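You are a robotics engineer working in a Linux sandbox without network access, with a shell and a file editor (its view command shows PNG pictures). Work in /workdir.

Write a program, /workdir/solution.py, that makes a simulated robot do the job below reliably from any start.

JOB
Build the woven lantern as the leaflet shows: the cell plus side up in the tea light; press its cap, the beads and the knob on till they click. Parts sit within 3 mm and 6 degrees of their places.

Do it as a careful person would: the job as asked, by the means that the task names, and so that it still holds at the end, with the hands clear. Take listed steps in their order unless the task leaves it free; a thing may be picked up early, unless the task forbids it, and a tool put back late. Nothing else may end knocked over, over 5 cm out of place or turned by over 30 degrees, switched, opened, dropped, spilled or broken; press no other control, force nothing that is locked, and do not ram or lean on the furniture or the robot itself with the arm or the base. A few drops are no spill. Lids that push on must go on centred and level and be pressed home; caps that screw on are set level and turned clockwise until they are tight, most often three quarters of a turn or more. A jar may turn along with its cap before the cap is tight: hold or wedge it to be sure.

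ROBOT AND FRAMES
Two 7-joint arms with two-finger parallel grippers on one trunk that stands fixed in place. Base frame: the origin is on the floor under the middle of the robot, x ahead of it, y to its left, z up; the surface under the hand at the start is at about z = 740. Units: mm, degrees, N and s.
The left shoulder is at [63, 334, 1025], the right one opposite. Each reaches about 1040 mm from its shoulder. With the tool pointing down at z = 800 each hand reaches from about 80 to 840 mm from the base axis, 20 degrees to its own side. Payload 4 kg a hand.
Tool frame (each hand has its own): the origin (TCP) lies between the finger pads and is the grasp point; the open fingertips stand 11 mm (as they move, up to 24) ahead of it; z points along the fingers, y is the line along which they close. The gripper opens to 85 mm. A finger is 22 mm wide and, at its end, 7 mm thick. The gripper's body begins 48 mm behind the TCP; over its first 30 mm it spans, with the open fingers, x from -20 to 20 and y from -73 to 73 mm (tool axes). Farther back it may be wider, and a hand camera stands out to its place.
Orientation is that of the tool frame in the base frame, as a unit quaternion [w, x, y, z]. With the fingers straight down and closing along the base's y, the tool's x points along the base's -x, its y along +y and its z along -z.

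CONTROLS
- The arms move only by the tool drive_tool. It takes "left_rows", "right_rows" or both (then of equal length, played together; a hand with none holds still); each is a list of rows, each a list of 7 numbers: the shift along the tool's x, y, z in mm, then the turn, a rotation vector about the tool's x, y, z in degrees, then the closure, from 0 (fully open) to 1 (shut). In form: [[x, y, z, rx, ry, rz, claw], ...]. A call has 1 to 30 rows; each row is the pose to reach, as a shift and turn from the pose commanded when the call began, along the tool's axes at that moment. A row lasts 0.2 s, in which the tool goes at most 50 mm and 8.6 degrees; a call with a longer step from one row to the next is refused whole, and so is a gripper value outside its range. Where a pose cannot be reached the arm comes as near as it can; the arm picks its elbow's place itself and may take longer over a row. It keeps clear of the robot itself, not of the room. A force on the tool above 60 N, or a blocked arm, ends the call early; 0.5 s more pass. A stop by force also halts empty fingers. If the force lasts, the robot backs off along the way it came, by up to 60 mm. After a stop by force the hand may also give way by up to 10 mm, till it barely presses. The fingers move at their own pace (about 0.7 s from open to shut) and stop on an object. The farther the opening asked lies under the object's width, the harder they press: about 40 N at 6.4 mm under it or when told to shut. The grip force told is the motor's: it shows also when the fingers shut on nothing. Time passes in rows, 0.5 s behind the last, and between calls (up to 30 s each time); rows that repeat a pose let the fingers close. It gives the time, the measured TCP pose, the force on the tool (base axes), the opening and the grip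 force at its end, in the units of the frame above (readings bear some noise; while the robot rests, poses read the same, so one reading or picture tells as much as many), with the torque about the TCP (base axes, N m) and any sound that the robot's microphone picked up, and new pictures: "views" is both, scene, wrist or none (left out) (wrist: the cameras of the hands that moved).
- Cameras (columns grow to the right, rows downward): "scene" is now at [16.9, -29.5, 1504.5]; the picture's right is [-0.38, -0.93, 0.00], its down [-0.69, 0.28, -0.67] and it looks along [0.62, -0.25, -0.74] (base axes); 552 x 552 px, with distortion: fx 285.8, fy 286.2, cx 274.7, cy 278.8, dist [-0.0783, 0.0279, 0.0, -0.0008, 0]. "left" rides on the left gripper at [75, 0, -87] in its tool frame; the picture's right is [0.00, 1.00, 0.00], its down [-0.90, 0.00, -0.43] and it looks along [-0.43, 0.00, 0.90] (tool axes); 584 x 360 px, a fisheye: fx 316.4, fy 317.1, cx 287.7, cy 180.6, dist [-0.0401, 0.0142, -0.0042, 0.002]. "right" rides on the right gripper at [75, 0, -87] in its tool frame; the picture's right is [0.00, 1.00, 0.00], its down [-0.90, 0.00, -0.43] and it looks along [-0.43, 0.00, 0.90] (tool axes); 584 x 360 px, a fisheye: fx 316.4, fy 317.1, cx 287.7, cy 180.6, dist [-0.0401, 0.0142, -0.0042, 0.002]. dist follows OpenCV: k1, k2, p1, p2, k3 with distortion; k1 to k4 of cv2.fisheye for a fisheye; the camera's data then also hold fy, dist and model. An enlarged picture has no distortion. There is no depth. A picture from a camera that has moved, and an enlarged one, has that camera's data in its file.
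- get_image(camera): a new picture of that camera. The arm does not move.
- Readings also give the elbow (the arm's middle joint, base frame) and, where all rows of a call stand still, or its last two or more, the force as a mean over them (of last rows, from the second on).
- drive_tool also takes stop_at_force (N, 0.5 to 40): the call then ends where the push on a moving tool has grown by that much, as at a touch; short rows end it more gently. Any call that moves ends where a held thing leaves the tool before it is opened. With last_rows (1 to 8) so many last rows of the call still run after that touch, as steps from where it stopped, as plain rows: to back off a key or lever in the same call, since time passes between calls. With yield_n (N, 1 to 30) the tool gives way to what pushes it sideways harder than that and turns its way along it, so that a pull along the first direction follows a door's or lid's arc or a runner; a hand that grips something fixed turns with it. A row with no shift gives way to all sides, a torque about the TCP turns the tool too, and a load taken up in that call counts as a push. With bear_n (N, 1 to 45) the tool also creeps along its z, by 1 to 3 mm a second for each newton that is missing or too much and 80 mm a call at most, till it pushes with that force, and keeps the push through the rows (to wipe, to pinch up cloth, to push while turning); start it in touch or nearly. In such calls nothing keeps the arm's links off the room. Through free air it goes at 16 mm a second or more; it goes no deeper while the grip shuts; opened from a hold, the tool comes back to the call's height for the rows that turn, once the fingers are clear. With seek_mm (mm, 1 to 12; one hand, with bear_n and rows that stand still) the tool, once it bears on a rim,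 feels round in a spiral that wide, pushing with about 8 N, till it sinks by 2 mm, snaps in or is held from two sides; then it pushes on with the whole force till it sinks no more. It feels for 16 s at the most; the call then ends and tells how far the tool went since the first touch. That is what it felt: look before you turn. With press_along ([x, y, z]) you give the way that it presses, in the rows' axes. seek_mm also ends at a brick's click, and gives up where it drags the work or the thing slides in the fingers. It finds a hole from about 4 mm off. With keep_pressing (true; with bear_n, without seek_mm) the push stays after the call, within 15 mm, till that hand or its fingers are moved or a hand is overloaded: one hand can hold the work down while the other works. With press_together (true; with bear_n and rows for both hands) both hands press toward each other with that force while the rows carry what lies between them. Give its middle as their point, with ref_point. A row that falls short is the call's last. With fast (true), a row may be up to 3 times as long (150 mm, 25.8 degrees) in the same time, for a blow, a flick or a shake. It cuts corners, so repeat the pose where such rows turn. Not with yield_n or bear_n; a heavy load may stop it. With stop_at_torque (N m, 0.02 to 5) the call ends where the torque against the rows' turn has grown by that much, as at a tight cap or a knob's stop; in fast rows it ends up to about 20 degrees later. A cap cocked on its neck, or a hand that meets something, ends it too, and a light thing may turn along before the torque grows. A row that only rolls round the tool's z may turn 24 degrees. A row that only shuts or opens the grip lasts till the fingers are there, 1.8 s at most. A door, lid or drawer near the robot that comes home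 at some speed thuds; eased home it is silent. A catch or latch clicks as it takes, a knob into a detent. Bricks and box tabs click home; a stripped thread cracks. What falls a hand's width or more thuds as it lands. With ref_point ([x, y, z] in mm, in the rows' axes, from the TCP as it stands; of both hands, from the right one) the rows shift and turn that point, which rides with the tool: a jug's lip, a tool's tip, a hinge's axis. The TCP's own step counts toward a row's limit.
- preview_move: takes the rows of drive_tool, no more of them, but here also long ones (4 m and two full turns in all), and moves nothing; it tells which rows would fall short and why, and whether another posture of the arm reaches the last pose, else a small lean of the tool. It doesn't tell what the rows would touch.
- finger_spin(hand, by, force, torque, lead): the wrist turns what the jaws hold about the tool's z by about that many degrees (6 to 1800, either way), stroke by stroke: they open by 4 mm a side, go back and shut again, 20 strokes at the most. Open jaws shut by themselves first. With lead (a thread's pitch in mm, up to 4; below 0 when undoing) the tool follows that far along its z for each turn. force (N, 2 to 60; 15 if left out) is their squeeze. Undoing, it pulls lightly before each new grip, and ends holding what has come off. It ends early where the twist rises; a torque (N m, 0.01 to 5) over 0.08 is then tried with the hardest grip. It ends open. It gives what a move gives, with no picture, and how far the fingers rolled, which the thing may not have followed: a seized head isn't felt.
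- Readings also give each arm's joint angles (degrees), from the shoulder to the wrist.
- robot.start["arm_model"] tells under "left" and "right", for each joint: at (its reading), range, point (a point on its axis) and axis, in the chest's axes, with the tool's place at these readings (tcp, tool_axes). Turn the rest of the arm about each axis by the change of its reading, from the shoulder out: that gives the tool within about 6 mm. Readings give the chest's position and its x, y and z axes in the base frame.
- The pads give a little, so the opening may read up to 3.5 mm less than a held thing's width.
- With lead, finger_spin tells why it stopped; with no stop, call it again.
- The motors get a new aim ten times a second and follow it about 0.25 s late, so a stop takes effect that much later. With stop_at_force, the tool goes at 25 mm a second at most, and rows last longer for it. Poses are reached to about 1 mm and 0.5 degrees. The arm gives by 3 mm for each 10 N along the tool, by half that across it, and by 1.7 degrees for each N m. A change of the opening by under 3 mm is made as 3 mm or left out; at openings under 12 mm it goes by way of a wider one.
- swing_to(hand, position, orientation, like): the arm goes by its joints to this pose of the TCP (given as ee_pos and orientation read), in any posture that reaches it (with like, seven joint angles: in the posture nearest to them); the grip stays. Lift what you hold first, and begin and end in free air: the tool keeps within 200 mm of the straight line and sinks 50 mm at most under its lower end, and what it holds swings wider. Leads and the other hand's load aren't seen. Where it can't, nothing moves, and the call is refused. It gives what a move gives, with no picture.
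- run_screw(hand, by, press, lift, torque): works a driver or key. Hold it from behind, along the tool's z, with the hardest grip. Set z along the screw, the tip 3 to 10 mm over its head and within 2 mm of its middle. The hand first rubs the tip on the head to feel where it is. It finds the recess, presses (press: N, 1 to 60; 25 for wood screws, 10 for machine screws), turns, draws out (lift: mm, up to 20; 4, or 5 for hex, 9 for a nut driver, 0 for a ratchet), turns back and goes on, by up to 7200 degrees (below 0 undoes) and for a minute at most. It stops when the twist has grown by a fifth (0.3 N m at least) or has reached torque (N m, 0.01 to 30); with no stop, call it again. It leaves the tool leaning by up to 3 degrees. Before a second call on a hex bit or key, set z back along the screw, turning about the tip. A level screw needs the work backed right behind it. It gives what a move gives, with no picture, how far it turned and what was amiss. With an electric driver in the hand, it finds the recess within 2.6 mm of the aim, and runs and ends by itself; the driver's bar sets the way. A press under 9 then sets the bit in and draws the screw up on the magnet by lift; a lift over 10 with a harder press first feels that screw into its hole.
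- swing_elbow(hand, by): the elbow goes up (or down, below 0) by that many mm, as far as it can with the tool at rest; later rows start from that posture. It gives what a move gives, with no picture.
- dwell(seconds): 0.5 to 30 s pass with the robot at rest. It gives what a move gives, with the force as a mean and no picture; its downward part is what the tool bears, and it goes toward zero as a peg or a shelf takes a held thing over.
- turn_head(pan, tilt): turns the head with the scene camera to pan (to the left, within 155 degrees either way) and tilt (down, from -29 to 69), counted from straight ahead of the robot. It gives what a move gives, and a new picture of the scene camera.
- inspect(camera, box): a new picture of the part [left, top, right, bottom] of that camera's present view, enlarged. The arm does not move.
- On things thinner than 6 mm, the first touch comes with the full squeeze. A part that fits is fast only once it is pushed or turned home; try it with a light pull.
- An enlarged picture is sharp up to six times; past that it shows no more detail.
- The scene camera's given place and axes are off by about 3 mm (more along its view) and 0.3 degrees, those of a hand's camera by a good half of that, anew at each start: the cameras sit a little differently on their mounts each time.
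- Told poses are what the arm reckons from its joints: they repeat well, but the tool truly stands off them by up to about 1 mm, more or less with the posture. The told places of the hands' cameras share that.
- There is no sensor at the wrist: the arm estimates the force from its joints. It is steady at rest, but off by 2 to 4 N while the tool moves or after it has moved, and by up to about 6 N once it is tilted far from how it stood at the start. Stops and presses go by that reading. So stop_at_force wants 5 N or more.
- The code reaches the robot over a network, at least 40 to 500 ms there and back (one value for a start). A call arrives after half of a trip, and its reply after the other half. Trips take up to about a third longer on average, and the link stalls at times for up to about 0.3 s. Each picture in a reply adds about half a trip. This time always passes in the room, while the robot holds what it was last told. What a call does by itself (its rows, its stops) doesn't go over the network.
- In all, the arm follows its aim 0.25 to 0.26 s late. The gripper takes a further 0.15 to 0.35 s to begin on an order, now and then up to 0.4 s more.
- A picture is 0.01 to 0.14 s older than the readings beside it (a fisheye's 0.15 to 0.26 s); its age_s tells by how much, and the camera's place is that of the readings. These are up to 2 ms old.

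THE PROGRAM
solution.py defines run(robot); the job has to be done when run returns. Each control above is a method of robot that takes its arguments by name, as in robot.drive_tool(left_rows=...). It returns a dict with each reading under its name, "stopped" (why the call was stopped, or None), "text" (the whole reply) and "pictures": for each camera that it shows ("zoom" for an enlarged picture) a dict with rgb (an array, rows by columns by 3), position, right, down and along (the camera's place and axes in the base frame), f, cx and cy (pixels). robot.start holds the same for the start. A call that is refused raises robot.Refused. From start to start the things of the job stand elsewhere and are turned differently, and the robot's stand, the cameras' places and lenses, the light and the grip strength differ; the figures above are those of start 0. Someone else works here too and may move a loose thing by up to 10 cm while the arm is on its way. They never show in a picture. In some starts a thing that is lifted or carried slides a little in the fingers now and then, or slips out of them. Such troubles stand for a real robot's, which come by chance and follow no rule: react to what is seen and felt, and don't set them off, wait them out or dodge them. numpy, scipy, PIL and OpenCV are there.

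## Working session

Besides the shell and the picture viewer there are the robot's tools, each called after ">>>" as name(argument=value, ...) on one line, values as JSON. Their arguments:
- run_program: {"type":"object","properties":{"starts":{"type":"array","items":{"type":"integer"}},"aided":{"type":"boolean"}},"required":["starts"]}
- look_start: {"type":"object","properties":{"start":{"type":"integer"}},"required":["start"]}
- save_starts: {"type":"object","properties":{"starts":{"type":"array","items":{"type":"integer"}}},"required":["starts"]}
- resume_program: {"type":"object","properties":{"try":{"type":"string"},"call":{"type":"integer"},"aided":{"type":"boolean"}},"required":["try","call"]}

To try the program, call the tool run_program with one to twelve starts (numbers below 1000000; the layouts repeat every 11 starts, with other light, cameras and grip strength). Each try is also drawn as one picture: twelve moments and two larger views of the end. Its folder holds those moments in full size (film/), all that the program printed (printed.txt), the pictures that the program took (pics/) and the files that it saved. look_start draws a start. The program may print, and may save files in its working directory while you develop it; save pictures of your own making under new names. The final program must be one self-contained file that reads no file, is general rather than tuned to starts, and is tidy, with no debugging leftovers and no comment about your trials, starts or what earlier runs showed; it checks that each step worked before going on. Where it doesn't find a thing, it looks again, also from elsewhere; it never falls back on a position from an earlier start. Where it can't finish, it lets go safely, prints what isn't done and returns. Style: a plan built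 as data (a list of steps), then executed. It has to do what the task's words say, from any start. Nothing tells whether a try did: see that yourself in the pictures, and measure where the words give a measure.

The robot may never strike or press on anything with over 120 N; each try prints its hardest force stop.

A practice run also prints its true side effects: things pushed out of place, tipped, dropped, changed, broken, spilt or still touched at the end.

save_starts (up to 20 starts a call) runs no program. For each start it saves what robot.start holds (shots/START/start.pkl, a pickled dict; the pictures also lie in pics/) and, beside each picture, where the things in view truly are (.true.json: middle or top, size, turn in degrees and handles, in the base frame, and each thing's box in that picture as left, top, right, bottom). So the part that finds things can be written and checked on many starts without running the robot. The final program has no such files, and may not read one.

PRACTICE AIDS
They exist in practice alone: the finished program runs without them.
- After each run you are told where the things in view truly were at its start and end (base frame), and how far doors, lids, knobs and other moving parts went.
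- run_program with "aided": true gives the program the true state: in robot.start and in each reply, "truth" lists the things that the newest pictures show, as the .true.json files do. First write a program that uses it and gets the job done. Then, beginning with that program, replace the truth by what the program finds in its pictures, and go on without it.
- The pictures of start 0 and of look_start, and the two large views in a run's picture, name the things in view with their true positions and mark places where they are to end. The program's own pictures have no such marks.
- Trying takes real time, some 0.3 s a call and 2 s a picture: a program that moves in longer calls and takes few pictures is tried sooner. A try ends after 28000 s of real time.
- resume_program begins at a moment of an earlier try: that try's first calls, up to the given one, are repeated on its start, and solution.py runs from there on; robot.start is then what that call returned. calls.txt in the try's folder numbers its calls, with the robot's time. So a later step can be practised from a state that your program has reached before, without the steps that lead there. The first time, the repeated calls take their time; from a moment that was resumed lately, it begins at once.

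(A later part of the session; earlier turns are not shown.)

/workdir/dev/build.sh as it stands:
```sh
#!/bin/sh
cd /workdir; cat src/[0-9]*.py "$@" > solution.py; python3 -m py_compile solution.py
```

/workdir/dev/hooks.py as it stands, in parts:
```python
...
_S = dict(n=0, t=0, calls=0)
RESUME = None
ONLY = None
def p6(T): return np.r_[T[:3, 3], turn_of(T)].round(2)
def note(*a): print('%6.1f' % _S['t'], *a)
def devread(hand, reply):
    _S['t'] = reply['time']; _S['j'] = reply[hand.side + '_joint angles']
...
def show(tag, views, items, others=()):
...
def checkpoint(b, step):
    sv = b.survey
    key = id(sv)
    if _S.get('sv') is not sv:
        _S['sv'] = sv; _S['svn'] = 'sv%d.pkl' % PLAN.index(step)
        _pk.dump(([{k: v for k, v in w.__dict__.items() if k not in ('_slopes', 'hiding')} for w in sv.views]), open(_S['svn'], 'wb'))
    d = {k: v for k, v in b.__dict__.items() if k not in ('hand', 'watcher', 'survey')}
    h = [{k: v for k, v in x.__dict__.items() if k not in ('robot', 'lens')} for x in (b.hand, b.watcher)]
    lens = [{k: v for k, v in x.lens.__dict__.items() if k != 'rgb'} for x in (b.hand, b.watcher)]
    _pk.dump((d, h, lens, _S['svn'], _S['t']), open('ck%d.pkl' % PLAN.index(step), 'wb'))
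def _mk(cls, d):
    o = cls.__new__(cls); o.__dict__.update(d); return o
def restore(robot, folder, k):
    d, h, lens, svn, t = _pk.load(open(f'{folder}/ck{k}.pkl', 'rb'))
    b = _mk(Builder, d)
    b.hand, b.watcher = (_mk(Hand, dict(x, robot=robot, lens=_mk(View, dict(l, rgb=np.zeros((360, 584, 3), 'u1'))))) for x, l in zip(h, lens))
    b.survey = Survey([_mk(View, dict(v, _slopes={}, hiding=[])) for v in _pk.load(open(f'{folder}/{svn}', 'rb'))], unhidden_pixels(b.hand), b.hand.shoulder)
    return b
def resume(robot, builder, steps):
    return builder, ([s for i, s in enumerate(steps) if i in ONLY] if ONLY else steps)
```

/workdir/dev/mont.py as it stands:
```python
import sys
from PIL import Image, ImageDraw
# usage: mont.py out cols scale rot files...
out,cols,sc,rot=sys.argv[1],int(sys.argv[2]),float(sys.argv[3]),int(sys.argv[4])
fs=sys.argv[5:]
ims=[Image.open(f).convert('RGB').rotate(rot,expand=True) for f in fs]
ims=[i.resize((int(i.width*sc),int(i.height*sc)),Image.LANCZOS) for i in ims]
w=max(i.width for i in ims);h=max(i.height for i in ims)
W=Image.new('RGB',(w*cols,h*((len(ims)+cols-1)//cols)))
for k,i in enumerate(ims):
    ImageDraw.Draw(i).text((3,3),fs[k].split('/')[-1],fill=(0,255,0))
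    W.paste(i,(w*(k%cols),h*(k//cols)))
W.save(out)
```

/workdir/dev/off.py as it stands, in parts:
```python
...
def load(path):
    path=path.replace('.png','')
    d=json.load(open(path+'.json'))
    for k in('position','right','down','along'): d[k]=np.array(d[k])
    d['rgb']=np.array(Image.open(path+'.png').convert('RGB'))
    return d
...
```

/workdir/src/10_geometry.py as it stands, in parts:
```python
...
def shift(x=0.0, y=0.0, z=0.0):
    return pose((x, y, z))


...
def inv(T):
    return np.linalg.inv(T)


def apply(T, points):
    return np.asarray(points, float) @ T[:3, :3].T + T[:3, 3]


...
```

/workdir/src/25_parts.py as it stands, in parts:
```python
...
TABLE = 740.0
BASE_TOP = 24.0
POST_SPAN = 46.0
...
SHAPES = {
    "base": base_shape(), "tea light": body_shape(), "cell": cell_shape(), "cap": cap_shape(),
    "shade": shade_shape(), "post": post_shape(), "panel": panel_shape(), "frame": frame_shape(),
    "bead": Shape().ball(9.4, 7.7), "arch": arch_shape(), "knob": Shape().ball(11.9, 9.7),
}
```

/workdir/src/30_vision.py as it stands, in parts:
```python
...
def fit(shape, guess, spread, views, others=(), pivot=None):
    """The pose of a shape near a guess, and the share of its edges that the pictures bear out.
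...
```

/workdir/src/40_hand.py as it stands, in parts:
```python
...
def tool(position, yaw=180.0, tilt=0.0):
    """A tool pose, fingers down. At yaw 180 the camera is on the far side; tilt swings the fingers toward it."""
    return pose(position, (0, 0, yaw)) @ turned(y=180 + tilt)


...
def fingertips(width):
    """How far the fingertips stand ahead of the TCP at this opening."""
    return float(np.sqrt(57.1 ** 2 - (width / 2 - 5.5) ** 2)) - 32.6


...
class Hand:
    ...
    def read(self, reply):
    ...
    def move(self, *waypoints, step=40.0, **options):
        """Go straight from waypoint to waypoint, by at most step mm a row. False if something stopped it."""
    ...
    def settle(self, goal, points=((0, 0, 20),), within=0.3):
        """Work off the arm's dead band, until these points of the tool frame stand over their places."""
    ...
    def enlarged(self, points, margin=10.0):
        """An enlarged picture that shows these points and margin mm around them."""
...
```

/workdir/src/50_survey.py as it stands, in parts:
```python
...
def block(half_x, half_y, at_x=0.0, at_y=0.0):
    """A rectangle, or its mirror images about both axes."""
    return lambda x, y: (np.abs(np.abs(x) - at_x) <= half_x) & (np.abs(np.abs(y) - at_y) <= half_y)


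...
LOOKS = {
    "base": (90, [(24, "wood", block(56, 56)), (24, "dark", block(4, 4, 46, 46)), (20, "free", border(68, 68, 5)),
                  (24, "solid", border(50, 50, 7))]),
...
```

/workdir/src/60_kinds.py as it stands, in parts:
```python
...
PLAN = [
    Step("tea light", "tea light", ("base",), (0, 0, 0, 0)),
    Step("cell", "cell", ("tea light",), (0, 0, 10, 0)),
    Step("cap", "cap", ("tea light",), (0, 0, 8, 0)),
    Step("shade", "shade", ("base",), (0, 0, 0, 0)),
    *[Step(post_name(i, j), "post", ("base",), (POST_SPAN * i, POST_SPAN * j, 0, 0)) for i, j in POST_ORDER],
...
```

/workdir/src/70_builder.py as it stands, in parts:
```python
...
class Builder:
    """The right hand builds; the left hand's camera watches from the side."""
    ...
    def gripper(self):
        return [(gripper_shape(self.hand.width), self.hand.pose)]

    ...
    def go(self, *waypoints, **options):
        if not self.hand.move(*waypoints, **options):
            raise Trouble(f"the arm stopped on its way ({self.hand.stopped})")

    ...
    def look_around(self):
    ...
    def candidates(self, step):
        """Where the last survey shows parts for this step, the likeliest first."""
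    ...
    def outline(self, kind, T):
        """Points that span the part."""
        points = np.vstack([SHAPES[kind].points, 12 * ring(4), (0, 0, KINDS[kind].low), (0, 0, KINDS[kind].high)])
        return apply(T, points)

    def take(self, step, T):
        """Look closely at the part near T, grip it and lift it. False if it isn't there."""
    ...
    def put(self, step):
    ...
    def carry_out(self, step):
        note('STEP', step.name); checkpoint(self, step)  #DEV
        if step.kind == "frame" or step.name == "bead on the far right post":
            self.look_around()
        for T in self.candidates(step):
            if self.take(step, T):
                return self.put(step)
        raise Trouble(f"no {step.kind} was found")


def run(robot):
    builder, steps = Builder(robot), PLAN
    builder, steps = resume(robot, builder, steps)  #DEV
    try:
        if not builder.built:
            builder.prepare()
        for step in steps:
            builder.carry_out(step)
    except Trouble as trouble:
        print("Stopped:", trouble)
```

```bash
cd /workdir && python3 - <<'E'
p='src/25_parts.py'; s=open(p).read()
s=s.replace("BASE_TOP = 24.0","BASE_TOP = 26.0")
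open(p,'w').write(s)
p='src/50_survey.py'; s=open(p).read()
s=s.replace('[(24, "wood", block(56, 56)), (24, "dark", block(4, 4, 46, 46))','[(26, "wood", block(56, 56)), (26, "dark", block(4, 4, 46, 46))')
open(p,'w').write(s)
p='src/70_builder.py'; s=open(p).read()
s=s.replace('''        for T in self.candidates(step):
            if self.take(step, T):
                return self.put(step)
        raise''','''        for _ in range(3):
            for T in self.candidates(step)[:1]:
                if self.take(step, T):
                    return self.put(step)
            self.look_around()
        raise''')
s=s.replace('''    builder, steps = Builder(robot), PLAN
    builder, steps = resume(robot, builder, steps)  #DEV
''','''    builder, steps = resume(robot)  #DEV
''')
open(p,'w').write(s)
p='dev/hooks.py'; s=open(p).read()
s=s.replace("def note(*a): print('%6.1f' % _S['t'], *a)","def note(*a):\n    with open('log.txt', 'a') as f: print('%4d %4.0f' % (_S['calls'], _S['t']), *a, file=f)")
s=s[:s.index("def resume(")]+'''class _Counted:
    def __init__(self, robot): self._r = robot
    def __getattr__(self, name):
        v = getattr(self._r, name)
        if name in ('start', 'Refused'): return v
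        def call(**k):
            _S['calls'] += 1
            r = v(**k)
            if name == 'drive_tool':
                side = 'right' if 'right_rows' in k else 'left'
                with open('moves.txt', 'a') as f: print(_S['calls'], side[0], len(k[side + '_rows']), np.round(k[side + '_rows'][-1], 2).tolist(), {a: b for a, b in k.items() if 'rows' not in a}, r[side + '_ee_pos'], r[side + '_contact_force'], r[side + '_width'], r[side + '_joint angles'], file=f)
            return r
        return call
def resume(robot):
    robot = _Counted(robot)
    if RESUME:
        builder, steps = restore(robot, *RESUME), PLAN[RESUME[1]:]
    else:
        builder, steps = Builder(robot), PLAN
    return builder, ([s for s in steps if PLAN.index(s) in ONLY] if ONLY else steps)
'''
s=s.replace("_S['svn'], _S['t']), open","_S['svn'], _S['calls']), open").replace("    b = _mk(Builder, d)\n","    b = _mk(Builder, d); _S['calls'] = t\n")
open(p,'w').write(s)
E
dev/build.sh dev/hooks.py; python3 dev/mont.py /tmp/m.png 2 0.65 0 runs/009_start0/o00[6789]*.jpg runs/009_start0/o01[01]*.jpg
```

```text
(no output)
```

View /tmp/m.png

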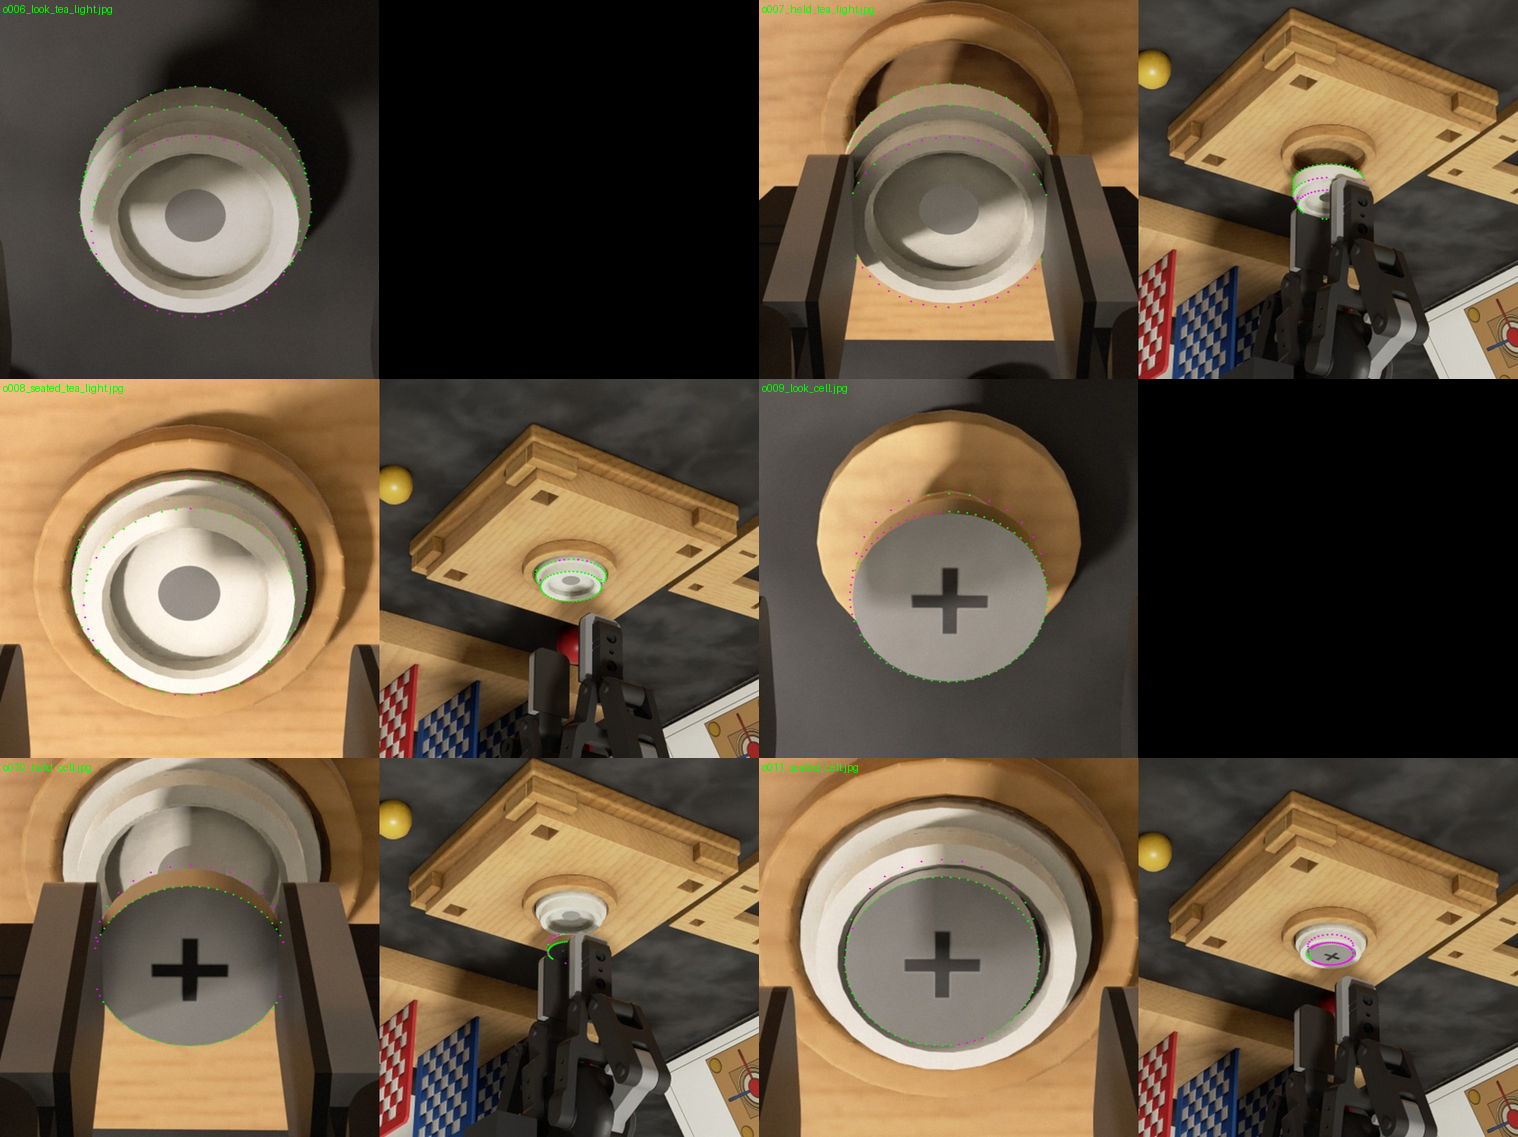

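>>> run_program(starts=[0])

```text
start 0: the program ran to its end; ended at 832 s after 567 calls; force stops 0; side effects: none; picture: runs/010_start0/film.png
truly, at the start (base frame, mm): tea light body middle [575.0, -280.0, 747.0], turned -9.0 degrees; coin cell middle [520.0, -227.0, 756.0], turned -90.0 degrees; paper shade middle [625.0, -165.0, 775.0], turned -63.0 degrees; grooved post middle [718.0, -140.0, 812.0], turned -90.0 degrees; grooved post middle [772.0, -140.0, 812.0], turned -90.0 degrees; grooved post middle [718.0, -194.0, 812.0], turned -90.0 degrees; grooved post middle [772.0, -194.0, 812.0], turned -90.0 degrees; red woven panel middle [617.0, -627.0, 795.0], turned -90.0 degrees; blue woven panel middle [663.0, -627.0, 795.0], turned -90.0 degrees; red woven panel middle [755.0, -627.0, 795.0], turned -90.0 degrees; blue woven panel middle [709.0, -627.0, 795.0], turned -90.0 degrees; top frame middle [764.0, -377.0, 744.0], turned 2.0 degrees; red card arch middle [525.0, -627.0, 774.0], turned -90.0 degrees; blue card arch middle [571.0, -627.0, 778.0], turned -90.0 degrees; flame cap middle [670.0, -258.0, 755.0], turned -49.0 degrees; gold bead middle [463.0, -468.0, 749.0], turned -97.0 degrees
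truly, at the end (base frame, mm): tea light body middle [626.0, -417.0, 773.0], turned -10.0 degrees; coin cell middle [626.0, -417.0, 779.0], turned -90.0 degrees; paper shade middle [626.0, -417.0, 801.0], turned -93.0 degrees; grooved post middle [580.0, -463.0, 820.0], turned -90.0 degrees; grooved post middle [580.0, -371.0, 820.0], turned -90.0 degrees; grooved post middle [672.0, -463.0, 820.0], turned -90.0 degrees; grooved post middle [672.0, -371.0, 820.0], turned -90.0 degrees; red woven panel middle [672.0, -417.0, 816.0], turned -90.0 degrees; blue woven panel middle [626.0, -463.0, 816.0], turned 0.0 degrees; red woven panel middle [580.0, -417.0, 816.0], turned -90.0 degrees; blue woven panel middle [626.0, -371.0, 816.0], turned 0.0 degrees; top frame middle [626.0, -417.0, 872.0], turned 0.0 degrees; red card arch middle [525.0, -627.0, 774.0], turned -90.0 degrees; blue card arch middle [571.0, -627.0, 778.0], turned -90.0 degrees; flame cap middle [627.0, -417.0, 792.0], turned 27.0 degrees; gold bead middle [672.0, -371.0, 886.0], turned -53.0 degrees
Stopped: the arch is not seen in the fingers
```

```bash
cd /workdir && cat > dev/lg.sh <<'E'
#!/bin/sh
# compact log
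sed -E 's/ +/ /g; s/\[ /[/g; s/ \]/]/g' "$@" | grep -v 'stopped in row.*changed'
E
chmod +x dev/lg.sh; dev/lg.sh runs/010_start0/log.txt | grep -v ' slot ' | cut -c1-230 | tail -n +20
```

```text
 77 119 gripped 24.4 [1.2 -1.6 1.4]
 82 125 held change [0.73 -0.04 -0.86 0.05 1.19 -0.] 0.83 w 24.4
 89 135 entered 2.8 [0.51 0.12 2.8 -0.07 -0.39 0.12] [0.4 -2.2 0.8]
 89 135 down 2.8 [0.51 0.12 2.8 -0.07 -0.39 0.12] [0.4 -2.2 0.8]
 93 138 seated [-0.23 -0.17 -0.35 -0.11 -0.14 0.] 0.6
 93 138 STEP cap
 93 138 hold [671.7 -257.5 739.63 0. 0. 0.] yaw 105 tilt -0 cost 1.2 [-0. 0. 11.]
 96 146 look [670.86 -259.05 740.21 0. 0. 0.] 0.98
 99 150 gripped 35.6 [0.8 -1.9 -0.1]
 104 158 held change [0.18 -0.06 -0.26 -0.07 -0.12 -0.] 0.84 w 38.4
 106 163 entered 2.01 [0.07 -0.33 2.01 -0.07 -0.18 0.34] [-1.4 -1.9 1.5]
 107 165 down 2.01 [0.19 -0.4 2.01 -0.07 -0.18 0.34] [-1.2 -1.8 1.5]
 108 167 pressed 12 [0.27 -0.53 1.81 -0.21 -0.1 0.34] [-5.2 -1.6 12.6]
 109 169 pressed 20 [0.41 -0.65 1.71 -0.32 -0.13 0.34] [-8.4 -1.4 20.6]
 110 171 pressed 30 [0.91 -2.64 -4.69 -0.46 -0.05 0.34] [-8.9 -1.3 30.7]
 111 174 pressed 45 [0.89 -2.59 -4.69 -0.35 -0.02 0.34] [-14.4 -1.1 45.1]
 116 179 seated [1.02 0.02 2.08 -0.13 0.07 -0.] 0.94
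 116 179 STEP shade
 116 179 hold [627.7 -163.5 739.63 0. 0. 0.] yaw 210 tilt -0 cost 0.7 [-0. -0. 55.]
 119 185 look [627.07 -165. 740.23 0. 0. 0.] 0.97
 125 194 gripped 56.0 [-0.8 -2.2 0.9]
 130 201 held change [-0.49 -0.23 0.31 -0.11 0.04 -0.] 0.88 w 56.0
 133 207 entered 0.29 [0.18 -0.2 0.29 0.01 0.11 -0.11] [-0.2 -1.7 2.3]
 134 208 down -2.41 [0.82 0.17 -2.41 0.07 0.02 -0.11] [0.2 -1.7 4.]
 138 212 seated [0.55 -0.55 0.07 -0.05 0.05 -0.] 0.86
 138 212 STEP far right post
 138 212 hold [720.7 -194.5 757.63 0. 0. 0.] yaw 180 tilt 15 cost 7.7 [1. -0. 86.]
 143 220 look [719.57 -194.67 758.07 0.07 -0.13 0.27] 0.76
 150 231 gripped 14.0 [0.2 0. 0.4]
 155 238 held change [-0.07 0.07 -0.26 -0.18 0.02 0.02] 0.67 w 14.0
 165 250 unsettled [[-0.54, -0.12, -0.56]]
 166 252 entered 4.76 [0.25 0.1 4.76 0.15 0.08 0.18] [0.3 -1.1 1.]
 167 254 down 0.76 [0.15 0.1 0.76 0.15 0.08 0.18] [0.5 -1.5 1.9]
 171 258 seated [0.11 0.37 1.23 -0.32 -0.21 -0.38] 0.71
 171 258 STEP near right post
 171 258 hold [720.7 -140.5 757.63 0. 0. 0.] yaw 180 tilt 15 cost 7.7 [1. -0. 86.]
 176 264 look [719.65 -140.63 758.12 0.1 -0.16 0.39] 0.72
 179 270 gripped 14.0 [-0.2 -3. 1.1]
 184 278 held change [0.07 -0.19 0.21 0.04 -0.14 0.01] 0.68 w 14.0
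 188 284 entered 12.0 [-0.15 -0.72 12. -0.35 -0.01 -0.18] [0.1 -1.1 1.4]
 188 284 down 12.0 [-0.15 -0.72 12. -0.35 -0.01 -0.18] [0.1 -1.1 1.4]
 192 287 seated [0.29 0.36 0.56 0.1 -0.1 0.66] 0.73
 192 287 STEP far left post
 192 287 hold [774.7 -194.5 757.63 0. 0. 0.] yaw 180 tilt 15 cost 7.7 [1. -0. 86.]
 197 294 look [773.57 -194.43 757.78 0.12 -0.1 0.25] 0.63
 200 300 gripped 14.0 [0.4 -0.5 2.2]
 205 307 held change [-0.08 -0.15 -0.13 -0.51 0.15 -0.07] 0.68 w 14.0
 207 312 entered 4.35 [-0.06 0.23 4.35 0.02 -0. -0.15] [-0.4 -1.4 0.7]
 208 314 down 0.25 [0.04 0.15 0.25 -0.08 -0. -0.28] [-1.9 -1.1 7.9]
 213 318 seated [-0.09 0.25 0.21 -0.35 -0.15 -0.15] 0.67
 213 318 STEP near left post
 213 318 hold [774.7 -140.5 757.63 0. 0. 0.] yaw 180 tilt 15 cost 7.7 [1. -0. 86.]
 218 324 look [773.43 -141.19 757.84 -0.27 -0.14 -0.35] 0.74
 221 331 gripped 14.0 [0.2 -1.9 2.]
 226 338 held change [-0.06 -0.13 -0.03 -0.22 0.28 -0.07] 0.67 w 14.0
 236 350 unsettled [[-0.49, -0.82, -0.32]]
 237 352 entered 4.09 [-0.35 0.16 4.09 0.02 0.05 0.15] [0.5 -0.2 0.3]
 238 354 down 0.29 [-0.05 -0.04 0.29 -0.09 0.05 0.14] [-1.4 -0.9 7.9]
 243 359 seated [-0.07 -0.16 0.23 -0.25 -0. -0.3] 0.65
 243 359 STEP far panel
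 243 359 hold [620.7 -629.5 744.63 0. 0. 90.] yaw 90 tilt -0 cost 2.8 [0. 0. 91.]
 248 368 look [618.09 -627.75 744.41 -0.72 -0.59 90.19] 0.92
 251 374 gripped 2.4 [0.3 -1.2 0.5]
 256 380 held change [-0.1 -0.14 -0.82 0. -0.41 -0.28] 0.91 w 2.4
 265 392 entered 94.18 [-0.35 0.06 94.18 -0.02 0. -0.] [-2.1 -1.9 0.8]
 266 398 down 0.38 [-0.05 -0.74 0.38 -0.19 -0.16 0.16] [-0.2 -1.8 5.5]
 271 403 seated [0.52 -0. 0.63 -0.13 0.19 -0.23] 0.96
 271 403 STEP right panel
 271 403 hold [666.7 -629.5 744.63 0. 0. 90.] yaw 90 tilt -0 cost 1.5 [0. 0. 91.]
 276 409 look [664.76 -627.73 744.11 -0.88 -0.72 90.33] 0.84
 279 415 gripped 2.4 [0.5 -1.8 1.2]
 284 422 held change [1.03 -0.09 -0.63 -0.06 -0.07 0.11] 0.94 w 2.4
 294 434 unsettled [[0.15, 0.84, -0.16], [0.15, 1.09, -0.06]]
 295 436 entered 93.79 [0.05 0.14 93.79 -0.04 -0.07 -0.17] [0.3 -1.1 -0.5]
 296 442 down 0.09 [-0.55 0.34 0.09 -0.04 -0.07 -0.17] [-1.2 -0.4 6.1]
 301 447 seated [0. -0.05 0.67 0.11 -0.03 0.04] 0.74
 301 447 STEP left panel
 301 447 hold [712.7 -629.5 744.63 0. 0. 90.] yaw 90 tilt 10 cost 6.5 [0. 0. 91.]
 306 454 look [709.69 -627.79 744.29 -0.51 -0.39 89.93] 0.77
 310 461 gripped 2.4 [-1.7 -1.5 -1.]
 315 468 held change [0.49 -0.18 -0.3 0.19 -0.05 -0.11] 0.9 w 2.4
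 325 482 entered 93.53 [0.25 0.39 93.53 0.2 0.03 0.07] [0.5 -1.1 1.7]
 326 487 down -0.07 [0.05 -0.01 -0.07 0.2 0.03 0.07] [0.2 -1.8 3.7]
 330 491 seated [0. 0.1 0.59 -0.06 -0.02 0.02] 0.79
 330 491 STEP near panel
 330 491 hold [758.7 -629.5 744.63 0. 0. 90.] yaw 90 tilt 30 cost 17.8 [0. 0. 91.]
 335 498 look [756.15 -627.64 744.62 -0.51 -0.47 89.94] 0.92
 346 512 unsettled [[-0.19, 0.4, 0.62]]
 347 514 gripped 2.4 [-1.9 -2.6 -1.]
 352 520 held change [0.6 -0.72 -0.17 0.18 -0.26 -0.57] 0.82 w 2.4
 362 532 unsettled [[-0.29, -0.33, -0.13], [-0.25, -0.33, -0.24]]
 363 534 entered 94.42 [0.03 0.2 94.42 0.22 0.1 0.05] [0.8 -1.8 0.3]
 364 540 down 0.49 [-0.25 -0.97 0.49 0.08 -0.08 0.17] [-1.1 -2.4 7.1]
 369 545 seated [0.52 0.01 0.42 -0.01 0.03 -0.18] 0.92
 369 545 STEP frame
 387 569 hold [765.7 -379.5 739.63 0. 0. 0.] yaw 180 tilt 8 cost 74.1 [-1. -44. 12.]
 390 578 look [765.54 -377.61 739.75 0. 0. 1.96] 0.9
 394 584 gripped 26.7 [0.1 -2.6 0.8]
 399 589 held change [-0.49 -0.01 -0.4 0. -0.1 -0.12] 0.93 w 26.7
 409 601 unsettled [[-0.27, 0.26, -0.2], [-0.27, 0.39, -0.02], [-0.41, 0.39, 0.15], [-0.41, 0.26, -0.03]]
 410 603 entered 9.87 [-0.54 0.13 9.87 -0.11 0.11 -0.09] [1.7 -0.9 0.9]
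 411 606 down 0.57 [0.51 -0.12 0.57 0.01 -0.01 -0.08] [1.1 -2. 7.1]
 416 610 seated [0.17 -0.01 0.12 -0.04 -0.06 -0.17] 0.96
 416 610 STEP bead on the far right post
 434 634 hold [453.7 -377.5 739.63 0. 0. 0.] yaw 180 tilt -0 cost 0.2 [-0. 0. 12.]
 437 643 look [451.6 -377.79 739.89 0. 0. 0.] 0.62
 440 649 gripped 18.3 [1.3 -1.6 0.7]
 445 654 held change [1.4 -0.17 -0.49 -0. 0. 0.] 0.43 w 18.3
 447 659 entered 2.82 [0.48 -0.08 2.82 0. -0.11 0.13] [0.4 -2.7 -0.3]
 448 660 down 2.03 [0.74 0.27 2.03 -0.11 -0.46 0.13] [0.2 -2. 0.3]
 449 663 pressed 12 [2.35 -0.48 1.55 -0.23 -0.92 0.13] [-0.9 -1.4 12.1]
 450 665 pressed 20 [3.11 -0.88 -1.44 -0.23 -1.26 0.13] [-1.3 -0.4 19.7]
 451 667 pressed 30 [3.96 -0.82 -1.04 -0.11 -1.38 0.24] [-2.8 0.2 31.1]
 452 670 pressed 45 [4.37 -0.71 -1.13 0.12 -1.6 0.36] [-4. 1. 45.8]
 457 675 seated [-0.18 -0.4 1.65 0. 0. 0.] 0.7
 457 675 STEP bead on the near right post
 457 675 hold [435.7 -269.5 739.63 0. 0. 0.] yaw 180 tilt -0 cost 0.2 [-0. 0. 12.]
 460 681 look [434.75 -269.18 739.8 0. 0. 0.] 0.52
 463 686 gripped 18.8 [-0.5 -1.8 0.4]
 468 692 held change [0.9 -0.25 1.32 -0. 0. -0.] 0.69 w 18.8
 478 704 unsettled [[0.04, -0.43, 0.22]]
 479 706 entered 1.92 [-0.43 0.95 1.92 -0.11 0.23 0.01] [0.2 -0.7 -0.5]
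 480 708 down 0.02 [0.23 -0.44 0.02 -0.11 0.11 0.01] [0.2 -0.4 6.3]
 481 710 pressed 12 [0.6 -0.84 -0.08 -0.11 -0.23 0.01] [0.1 -0.5 12.8]
 482 712 pressed 20 [1.65 -0.89 -3.17 0. -0.34 0.13] [-1.1 0.1 20.7]
 483 715 pressed 30 [2.06 -0.99 -3.17 0. -0.57 0.13] [-2.2 0.4 30.1]
 484 717 pressed 45 [2.78 -1.23 -3.27 0.12 -0.8 0.13] [-4. 1.3 44.6]
 489 722 seated [-0.48 -0.64 1.83 0. 0. 0.] 0.71
 489 722 STEP bead on the far left post
 489 722 hold [465.7 -467.5 739.63 0. 0. 0.] yaw 165 tilt -0 cost 0.2 [-0. 0. 12.]
 492 727 look [463.2 -468.88 739.91 0. 0. 0.] 0.58
 498 735 gripped 18.8 [0.9 -0.8 0.8]
 503 740 held change [0.39 -0.11 -0.37 0. 0. 0.] 0.7 w 18.8
 505 745 entered 2.13 [0.26 -0.15 2.13 0.21 -0.04 -0.1] [0.4 -2.1 0.6]
 506 747 down 1.83 [0.37 -0.13 1.83 0.04 -0.23 -0.1] [0.3 -2.1 7.9]
 507 749 pressed 12 [1.29 -0.38 1.63 0.01 -0.34 -0.1] [0.7 -2.1 11.8]
 508 751 pressed 20 [1.57 -0.88 -1.47 -0.27 -0.51 0.01] [-0.2 -1. 19.9]
 509 754 pressed 30 [2.59 -1.15 -1.56 -0.3 -0.62 0.01] [-1.9 0. 30.2]
 510 756 pressed 45 [2.9 -1.19 -1.56 -0.47 -0.81 0.01] [-3.6 0.6 44.6]
 515 761 seated [-0.02 -0.07 1.58 0. 0. -0.] 0.69
 515 761 STEP bead on the near left post
 515 761 hold [525.7 -427.5 739.63 0. 0. 0.] yaw 135 tilt 25 cost 19.3 [2. -2. 15.]
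 518 767 look [524.1 -427.08 739.99 0. 0. 0.] 0.73
 521 772 gripped 18.3 [-0.1 -2.5 1.2]
 526 778 held change [0.59 -0.34 -0.39 0. 0. -0.] 0.91 w 18.3
 535 790 entered 2.73 [-0.17 0.13 2.73 0.3 -0.05 -0.11] [-0.3 -1.8 1.7]
 536 792 down 2.56 [0.87 -1.06 2.56 0.05 -0.3 -0.11] [-0.4 -1.4 1.5]
 537 794 pressed 12 [1.8 -2.85 2.2 -0.29 -0.64 -0.11] [-1. -1.4 11.9]
 538 796 pressed 20 [2.52 -3.8 1.24 -0.76 -0.99 -0.24] [-1.2 -0.6 19.4]
 539 798 pressed 30 [2.85 -5.05 -0.13 -0.86 -1.24 -0.22] [-1.5 1. 29.8]
 540 801 pressed 45 [3.99 -6.42 -0.08 -1.37 -1.55 -0.13] [-3.1 2.1 45.1]
 545 806 seated [0.17 -0.21 1.45 0. 0. -0.] 0.68
 545 806 STEP red arch
 545 806 hold [528.7 -629.5 750.63 0. 0. 90.] yaw 90 tilt -0 cost 1.5 [0. 0. 44.]
 546 810 > right hand out of reach, approached as far as the arm can: row 13 (row 13: joint 1 at its end (1 is at the shoulder); short by 8.0 mm and 3.0 degrees)
 547 811 > right hand out of reach, approached as far as the arm can: row 1 (row 1: joint 1 at its end (1 is at the shoulder); short by 10.0 mm and 1.0 degrees)
 549 812 > right hand out of reach, approached as far as the arm can: row 1 (row 1: joint 1 at its end (1 is at the shoulder); short by 18.0 mm and 1.0 degrees)
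 550 812 look [526.47 -627.75 750.72 0.04 0.04 90.05] 0.78
 551 814 > right hand out of reach, approached as far as the arm can: row 1 (row 1: joint 1 at its end (1 is at the shoulder); short by 6.0 mm and 0.0 degrees)
 552 815 > right hand out of reach, approached as far as the arm can: row 2 (row 2: joint 1 at its end (1 is at the shoulder); short by 5.0 mm and 0.0 degrees)
 553 816 > right hand out of reach, approached as far as the arm can: row 1 (row 1: joint 1 at its end (1 is at the shoulder); short by 5.0 mm and 0.0 degrees)
 554 817 > right hand out of reach, approached as far as the arm can: row 2 (row 2: joint 1 at its end (1 is at the shoulder); short by 10.0 mm and 1.0 degrees)
 555 818 > right hand out of reach, approached as far as the arm can: row 2 (row 2: joint 1 at its end (1 is at the shoulder); short by 10.0 mm and 1.0 degrees)
 556 819 > right hand out of reach, approached as far as the arm can: row 1 (row 1: joint 1 at its end (1 is at the shoulder); short by 7.0 mm and 0.0 degrees)
 557 820 > right hand out of reach, approached as far as the arm can: row 1 (row 1: joint 1 at its end (1 is at the shoulder); short by 6.0 mm and 0.0 degrees)
 558 820 > right hand out of reach, approached as far as the arm can: row 1 (row 1: joint 1 at its end (1 is at the shoulder); short by 6.0 mm and 0.0 degrees)
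 559 821 > right hand out of reach, approached as far as the arm can: row 1 (row 1: joint 1 at its end (1 is at the shoulder); short by 7.0 mm and 1.0 degrees)
 560 822 > right hand out of reach, approached as far as the arm can: row 1 (row 1: joint 1 at its end (1 is at the shoulder); short by 6.0 mm and 0.0 degrees)
 561 823 > right hand out of reach, approached as far as the arm can: row 1 (row 1: joint 1 at its end (1 is at the shoulder); short by 6.0 mm and 1.0 degrees)
 561 823 unsettled [[-12.26, 22.79, 66.73]]
 562 825 gripped 0.0 [0.7 -0.7 -0.8]
 564 828 > right hand out of reach, approached as far as the arm can: row 1 (row 1: joint 1 at its end (1 is at the shoulder); short by 18.0 mm and 0.0 degrees)
 567 832 held change [-0.17 0.16 -0.03 -0.28 -0.13 0.25] 0.15 w 0.0
```

```bash
cd /workdir && python3 - <<'E'
import pickle,re,numpy as np
s=pickle.load(open('shots/0/start.pkl','rb'))
m=s['arm_model']['right']
for k,v in m.items(): print(k,v)
print([k for k in s])
L=open('runs/010_start0/moves.txt').read().split('\n')
want={5,12,20,26,29,32,34,42,55,77,89,99,107,125,133,150,166,179,188,200,207,221,237,251,265,279,295,310,325,347,363,394,410,440,447,463,479,498,505,521,535,546}
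for l in L:
    if l and int(l.split()[0]) in want:
        g=re.findall(r'\[[^\]]*\]',l); print(l.split()[0],g[-3],g[-1])
E
python3 dev/mont.py /tmp/m.png 1 0.8 0 runs/010_start0/o*seated_cap.jpg runs/010_start0/o*seated_bead_on_the_far_left*.jpg
```

```text
at [-4.61, 11.66, 32.55, 98.84, -6.6, 71.37, -141.34]
range [[-175.0, 175.0], [-126.0, 126.0], [-175.0, 175.0], [2.0, 145.0], [-175.0, 175.0], [-117.0, 117.0], [-175.0, 175.0]]
point [[60.0, -330.0, -128.4], [59.6, -335.4, 0.0], [101.5, -345.1, 206.0], [147.6, -343.5, 411.4], [305.5, -462.0, 344.2], [383.9, -524.7, 310.4], [384.1, -524.6, 143.0]]
axis [[0.0, 0.0, 1.0], [0.0804, 0.9968, 0.0], [-0.2015, 0.0163, -0.9794], [0.593, 0.7978, -0.1088], [-0.7393, 0.5931, 0.3189], [0.6258, 0.78, 0.0002], [-0.0006, 0.0003, 1.0]]
slides [False, False, False, False, False, False, False]
tcp [384.2, -524.6, 0.9]
tool_axes [[-1.0, 0.0014, -0.0006], [0.0014, 1.0, -0.0003], [0.0006, -0.0003, -1.0]]
['stopped', 'text', 'time', 'left_ee_pos', 'left_orientation', 'left_contact_force', 'left_moment', 'left_width', 'left_gripper_force', 'left_joint angles', 'left_elbow', 'right_ee_pos', 'right_orientation', 'right_contact_force', 'right_moment', 'right_width', 'right_gripper_force', 'right_joint angles', 'right_elbow', 'chest position', 'chest axes', 'head pan, tilt', 'pictures', 'arm_model']
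12 [409.9, -405.0, 1030.8] [-8.0, -4.9, 8.5, 117.8, -6.5, 48.1, 19.7]
20 [601.0, -417.8, 934.5] [-31.3, 26.8, -26.5, 103.2, 15.4, 28.2, -2.3]
26 [630.2, -459.0, 936.2] [-15.5, 42.4, -5.3, 64.6, 3.6, 72.9, -79.4]
29 [646.2, -417.3, 934.9] [-19.8, 46.0, -25.3, 61.8, 18.9, 75.8, -3.4]
32 [644.9, -417.5, 868.3] [-20.9, 49.9, -25.8, 67.4, 20.9, 67.2, -4.7]
34 [588.4, -417.2, 789.9] [-22.9, 49.5, -23.4, 85.6, 23.0, 49.9, -7.9]
42 [575.4, -281.1, 782.3] [-8.2, 48.2, -22.7, 90.2, 23.4, 46.3, -23.9]
55 [626.3, -419.3, 939.1] [-21.9, 43.3, -26.6, 66.7, 18.8, 73.8, -3.7]
77 [520.9, -227.8, 779.3] [-1.3, 44.2, -21.2, 100.3, 23.3, 39.7, -32.7]
89 [626.7, -418.1, 804.0] [-20.0, 52.1, -21.6, 75.3, 20.5, 57.0, -5.4]
99 [670.5, -259.3, 766.6] [3.8, 57.6, -5.8, 66.5, 5.9, 56.1, -84.8]
107 [627.0, -418.3, 802.2] [-20.4, 51.8, -21.6, 76.3, 20.2, 55.5, -4.9]
125 [627.0, -165.1, 809.7] [3.1, 54.0, -26.5, 71.6, 24.6, 59.6, -2.1]
133 [626.9, -418.4, 835.7] [-20.4, 49.2, -22.0, 74.7, 18.9, 59.6, -4.3]
150 [715.9, -195.5, 857.9] [4.0, 49.7, -18.2, 69.7, 23.2, 49.1, -27.4]
166 [669.4, -464.0, 870.0] [-27.4, 44.5, -23.2, 79.7, 17.8, 44.7, 1.2]
179 [716.1, -141.2, 857.9] [10.4, 51.4, -16.3, 65.6, 22.5, 51.4, -30.9]
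188 [576.7, -464.0, 877.6] [-30.0, 33.2, -19.5, 99.5, 12.5, 34.5, 5.5]
200 [770.2, -194.4, 858.2] [6.6, 56.6, -13.9, 53.4, 17.5, 56.8, -20.2]
207 [669.3, -371.9, 870.3] [-14.0, 41.6, -15.7, 83.4, 13.5, 42.0, -5.5]
221 [769.7, -140.6, 858.4] [12.4, 58.5, -12.5, 49.0, 18.2, 59.4, -25.5]
237 [576.8, -371.8, 870.3] [-15.8, 31.5, -14.5, 103.1, 11.9, 31.8, -5.2]
251 [616.5, -627.4, 850.7] [-24.8, 52.7, 8.0, 59.7, -7.0, 67.1, -57.7]
265 [671.8, -417.1, 965.3] [-4.8, 46.4, 7.7, 50.9, -5.0, 82.7, -79.7]
279 [662.5, -627.6, 850.1] [-23.6, 59.5, 8.5, 45.1, -7.7, 75.0, -59.9]
295 [625.3, -463.5, 964.8] [-17.5, 41.0, -8.6, 62.2, 5.8, 77.1, 10.0]
310 [708.7, -624.9, 850.4] [-16.2, 64.4, 16.6, 35.7, -6.2, 76.4, -65.8]
325 [622.7, -371.4, 964.9] [-7.7, 31.4, -5.2, 80.1, 2.7, 58.6, 2.8]
347 [755.0, -620.2, 848.5] [-4.4, 70.7, 31.2, 30.6, -0.8, 73.3, -76.2]
363 [579.8, -409.4, 963.5] [28.7, 38.3, 36.1, 81.3, 9.2, 66.1, -93.0]
394 [763.6, -422.5, 767.0] [-22.2, 71.6, -44.6, 48.4, 45.6, 64.9, -9.6]
410 [622.8, -461.5, 904.5] [-40.5, 48.1, -51.4, 78.8, 40.2, 63.2, -14.5]
440 [451.6, -377.9, 766.8] [-161.8, -44.3, -138.1, 115.3, -47.5, 39.2, 54.9]
447 [671.4, -463.4, 905.0] [-174.4, -58.2, -123.9, 53.9, -45.0, 85.8, 36.9]
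463 [435.0, -269.2, 766.7] [-137.6, -48.9, -125.2, 118.0, -58.4, 46.2, 49.1]
479 [579.4, -462.4, 905.9] [-166.4, -49.8, -119.1, 78.1, -42.9, 76.7, 47.8]
498 [463.0, -468.8, 766.6] [-165.8, -53.8, -122.2, 109.2, -58.6, 53.0, 58.6]
505 [672.0, -371.4, 904.2] [-163.7, -57.9, -120.4, 57.9, -47.3, 85.4, 30.9]
521 [521.5, -424.0, 768.3] [-143.3, -57.3, -118.3, 120.2, -89.0, 30.0, 37.4]
535 [575.8, -371.6, 906.2] [-148.5, -35.2, -119.9, 110.8, -64.2, 41.5, 64.3]
546 [493.9, -599.4, 944.6] [-175.3, -61.6, -86.3, 81.4, -62.5, 96.4, -8.0]
```

View /tmp/m.png

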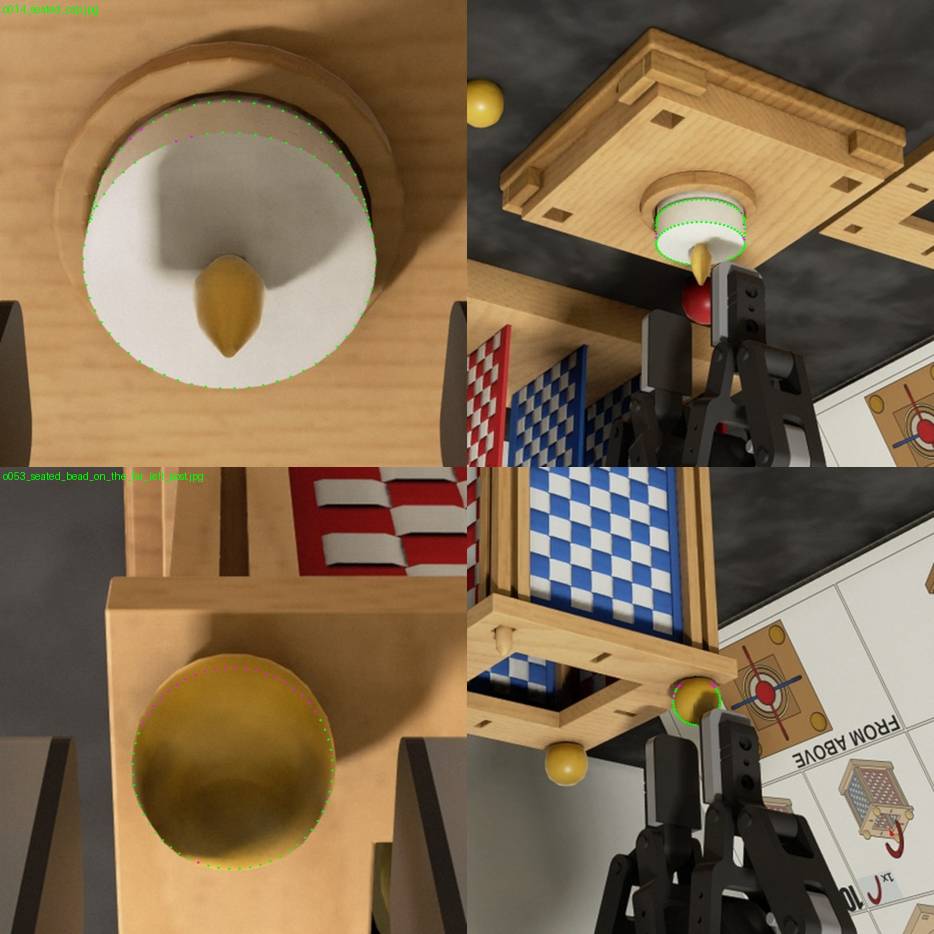

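```bash
cd /workdir && cat > dev/x_press.py <<'E'


def run(robot):
    robot = _Counted(robot)
    b = restore(robot, '/workdir/runs/010_start0', 3)
    hand = b.hand
    cap = b.built['cap'][1]
    hand.opening = 16
    top = apply(cap, (0, 0, 11))
    g = tool(top) @ shift(z=-fingertips(16))
    b.go(shift(z=30) @ g); b.go(shift(z=3) @ g, step=5); hand.settle(shift(z=3) @ g)
    hand.move(shift(z=-6) @ g, step=1, stop_at_force=5)
    print('touch', p6(inv(g) @ hand.pose), hand.force)
    for f in (8, 12, 16, 20, 25, 30, 35, 40, 45):
        r = robot.drive_tool(right_rows=[[0, 0, 0, 0, 0, 0, 1 - 16 / 85]] * 8, bear_n=f)
        hand.read(r); hand.aim = hand.pose
        print(f, p6(inv(g) @ hand.pose), hand.force, [l for l in r['text'].split('\n') if not l.startswith(('left_', 'right_', 'chest', 'head', 'time'))], [k for k in r if k not in robot.start])
    hand.move(shift(z=8) @ hand.aim, step=3)
    hand.move(shift(z=35) @ g, step=10)
    span = b.outline('cap', cap)
    views = [hand.enlarged(span), b.watcher.enlarged(span)]
    others = b.gripper()
    T, q = fit(SHAPES['cap'], cap, (1, 1, 1.5, .5, .5, 0), views, others)
    print(p6(inv(b.base) @ T), q); show('cap', views, [(SHAPES['cap'], T)], others)
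E
dev/build.sh dev/hooks.py dev/x_press.py
```

```text
(no output)
```

>>> resume_program(try="010_start0", call=116)

```text
start 0: the program ran to its end; ended at 209 s after 16 calls; force stops 0; side effects: none; picture: runs/011_start0/film.png
truly, at the start (base frame, mm): tea light body middle [575.0, -280.0, 747.0], turned -9.0 degrees; coin cell middle [520.0, -227.0, 756.0], turned -90.0 degrees; paper shade middle [625.0, -165.0, 775.0], turned -63.0 degrees; grooved post middle [718.0, -140.0, 812.0], turned -90.0 degrees; grooved post middle [772.0, -140.0, 812.0], turned -90.0 degrees; grooved post middle [718.0, -194.0, 812.0], turned -90.0 degrees; grooved post middle [772.0, -194.0, 812.0], turned -90.0 degrees; red woven panel middle [617.0, -627.0, 795.0], turned -90.0 degrees; blue woven panel middle [663.0, -627.0, 795.0], turned -90.0 degrees; red woven panel middle [755.0, -627.0, 795.0], turned -90.0 degrees; blue woven panel middle [709.0, -627.0, 795.0], turned -90.0 degrees; top frame middle [764.0, -377.0, 744.0], turned 2.0 degrees; red card arch middle [525.0, -627.0, 774.0], turned -90.0 degrees; blue card arch middle [571.0, -627.0, 778.0], turned -90.0 degrees; flame cap middle [670.0, -258.0, 755.0], turned -49.0 degrees; gold bead middle [463.0, -468.0, 749.0], turned -97.0 degrees
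truly, at the end (base frame, mm): tea light body middle [626.0, -417.0, 773.0], turned -10.0 degrees; coin cell middle [626.0, -417.0, 779.0], turned -91.0 degrees; paper shade middle [625.0, -165.0, 775.0], turned -63.0 degrees; grooved post middle [718.0, -140.0, 812.0], turned -90.0 degrees; grooved post middle [772.0, -140.0, 812.0], turned -90.0 degrees; grooved post middle [718.0, -194.0, 812.0], turned -90.0 degrees; grooved post middle [772.0, -194.0, 812.0], turned -90.0 degrees; red woven panel middle [617.0, -627.0, 795.0], turned -90.0 degrees; blue woven panel middle [663.0, -627.0, 795.0], turned -90.0 degrees; red woven panel middle [755.0, -627.0, 795.0], turned -90.0 degrees; blue woven panel middle [709.0, -627.0, 795.0], turned -90.0 degrees; top frame middle [764.0, -377.0, 744.0], turned 2.0 degrees; red card arch middle [525.0, -627.0, 774.0], turned -90.0 degrees; blue card arch middle [571.0, -627.0, 778.0], turned -90.0 degrees; flame cap middle [626.0, -417.0, 791.0], turned 27.0 degrees; gold bead middle [463.0, -468.0, 749.0], turned -97.0 degrees
touch [ 0.46  0.12 -0.4   0.23  0.    0.11] [-0.2 -3.3  1. ]
8 [ 0.86  0.02 -0.3   0.11  0.    0.11] [-2.4 -3.2  7.3] ["right joints allow a turn about the tool's z of: [220.0, -210.0]"] ['left_mean force', 'right_mean force', "right joints allow a turn about the tool's z of"]
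12 [ 0.86  0.02 -0.2   0.11  0.    0.11] [-4.1 -3.  11.7] ["right joints allow a turn about the tool's z of: [220.0, -210.0]"] ['left_mean force', 'right_mean force', "right joints allow a turn about the tool's z of"]
16 [ 0.86 -0.18 -0.1   0.11  0.11  0.11] [-6.1 -2.9 16.9] ["right joints allow a turn about the tool's z of: [220.0, -210.0]"] ['left_mean force', 'right_mean force', "right joints allow a turn about the tool's z of"]
20 [ 0.86 -0.28 -0.    0.    0.11  0.11] [-6.9 -2.6 19.6] ["right joints allow a turn about the tool's z of: [220.0, -210.0]"] ['left_mean force', 'right_mean force', "right joints allow a turn about the tool's z of"]
25 [ 0.86 -0.28  0.1  -0.11  0.11  0.11] [-8.6 -2.5 24.4] ["right joints allow a turn about the tool's z of: [220.0, -210.0]"] ['left_mean force', 'right_mean force', "right joints allow a turn about the tool's z of"]
30 [ 0.36 -0.38  0.9  -0.11  0.23  0.11] [-10.7  -2.5  30.5] ["right joints allow a turn about the tool's z of: [220.0, -210.0]", 'heard: snap'] ['left_mean force', 'right_mean force', "right joints allow a turn about the tool's z of", 'heard']
35 [ 0.36 -0.38  1.   -0.11  0.23  0.11] [-12.7  -2.4  35.8] ["right joints allow a turn about the tool's z of: [220.0, -210.0]"] ['left_mean force', 'right_mean force', "right joints allow a turn about the tool's z of"]
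40 [ 0.36 -0.28  1.   -0.11  0.23  0.11] [-14.2  -2.4  40.2] ["right joints allow a turn about the tool's z of: [220.0, -210.0]"] ['left_mean force', 'right_mean force', "right joints allow a turn about the tool's z of"]
45 [ 0.36 -0.28  1.1  -0.11  0.23  0.11] [-16.1  -2.2  45.1] ["right joints allow a turn about the tool's z of: [220.0, -210.0]"] ['left_mean force', 'right_mean force', "right joints allow a turn about the tool's z of"]
[ 1.07 -0.01  9.6  -0.26  0.   74.7 ] 0.8012422360248447
```

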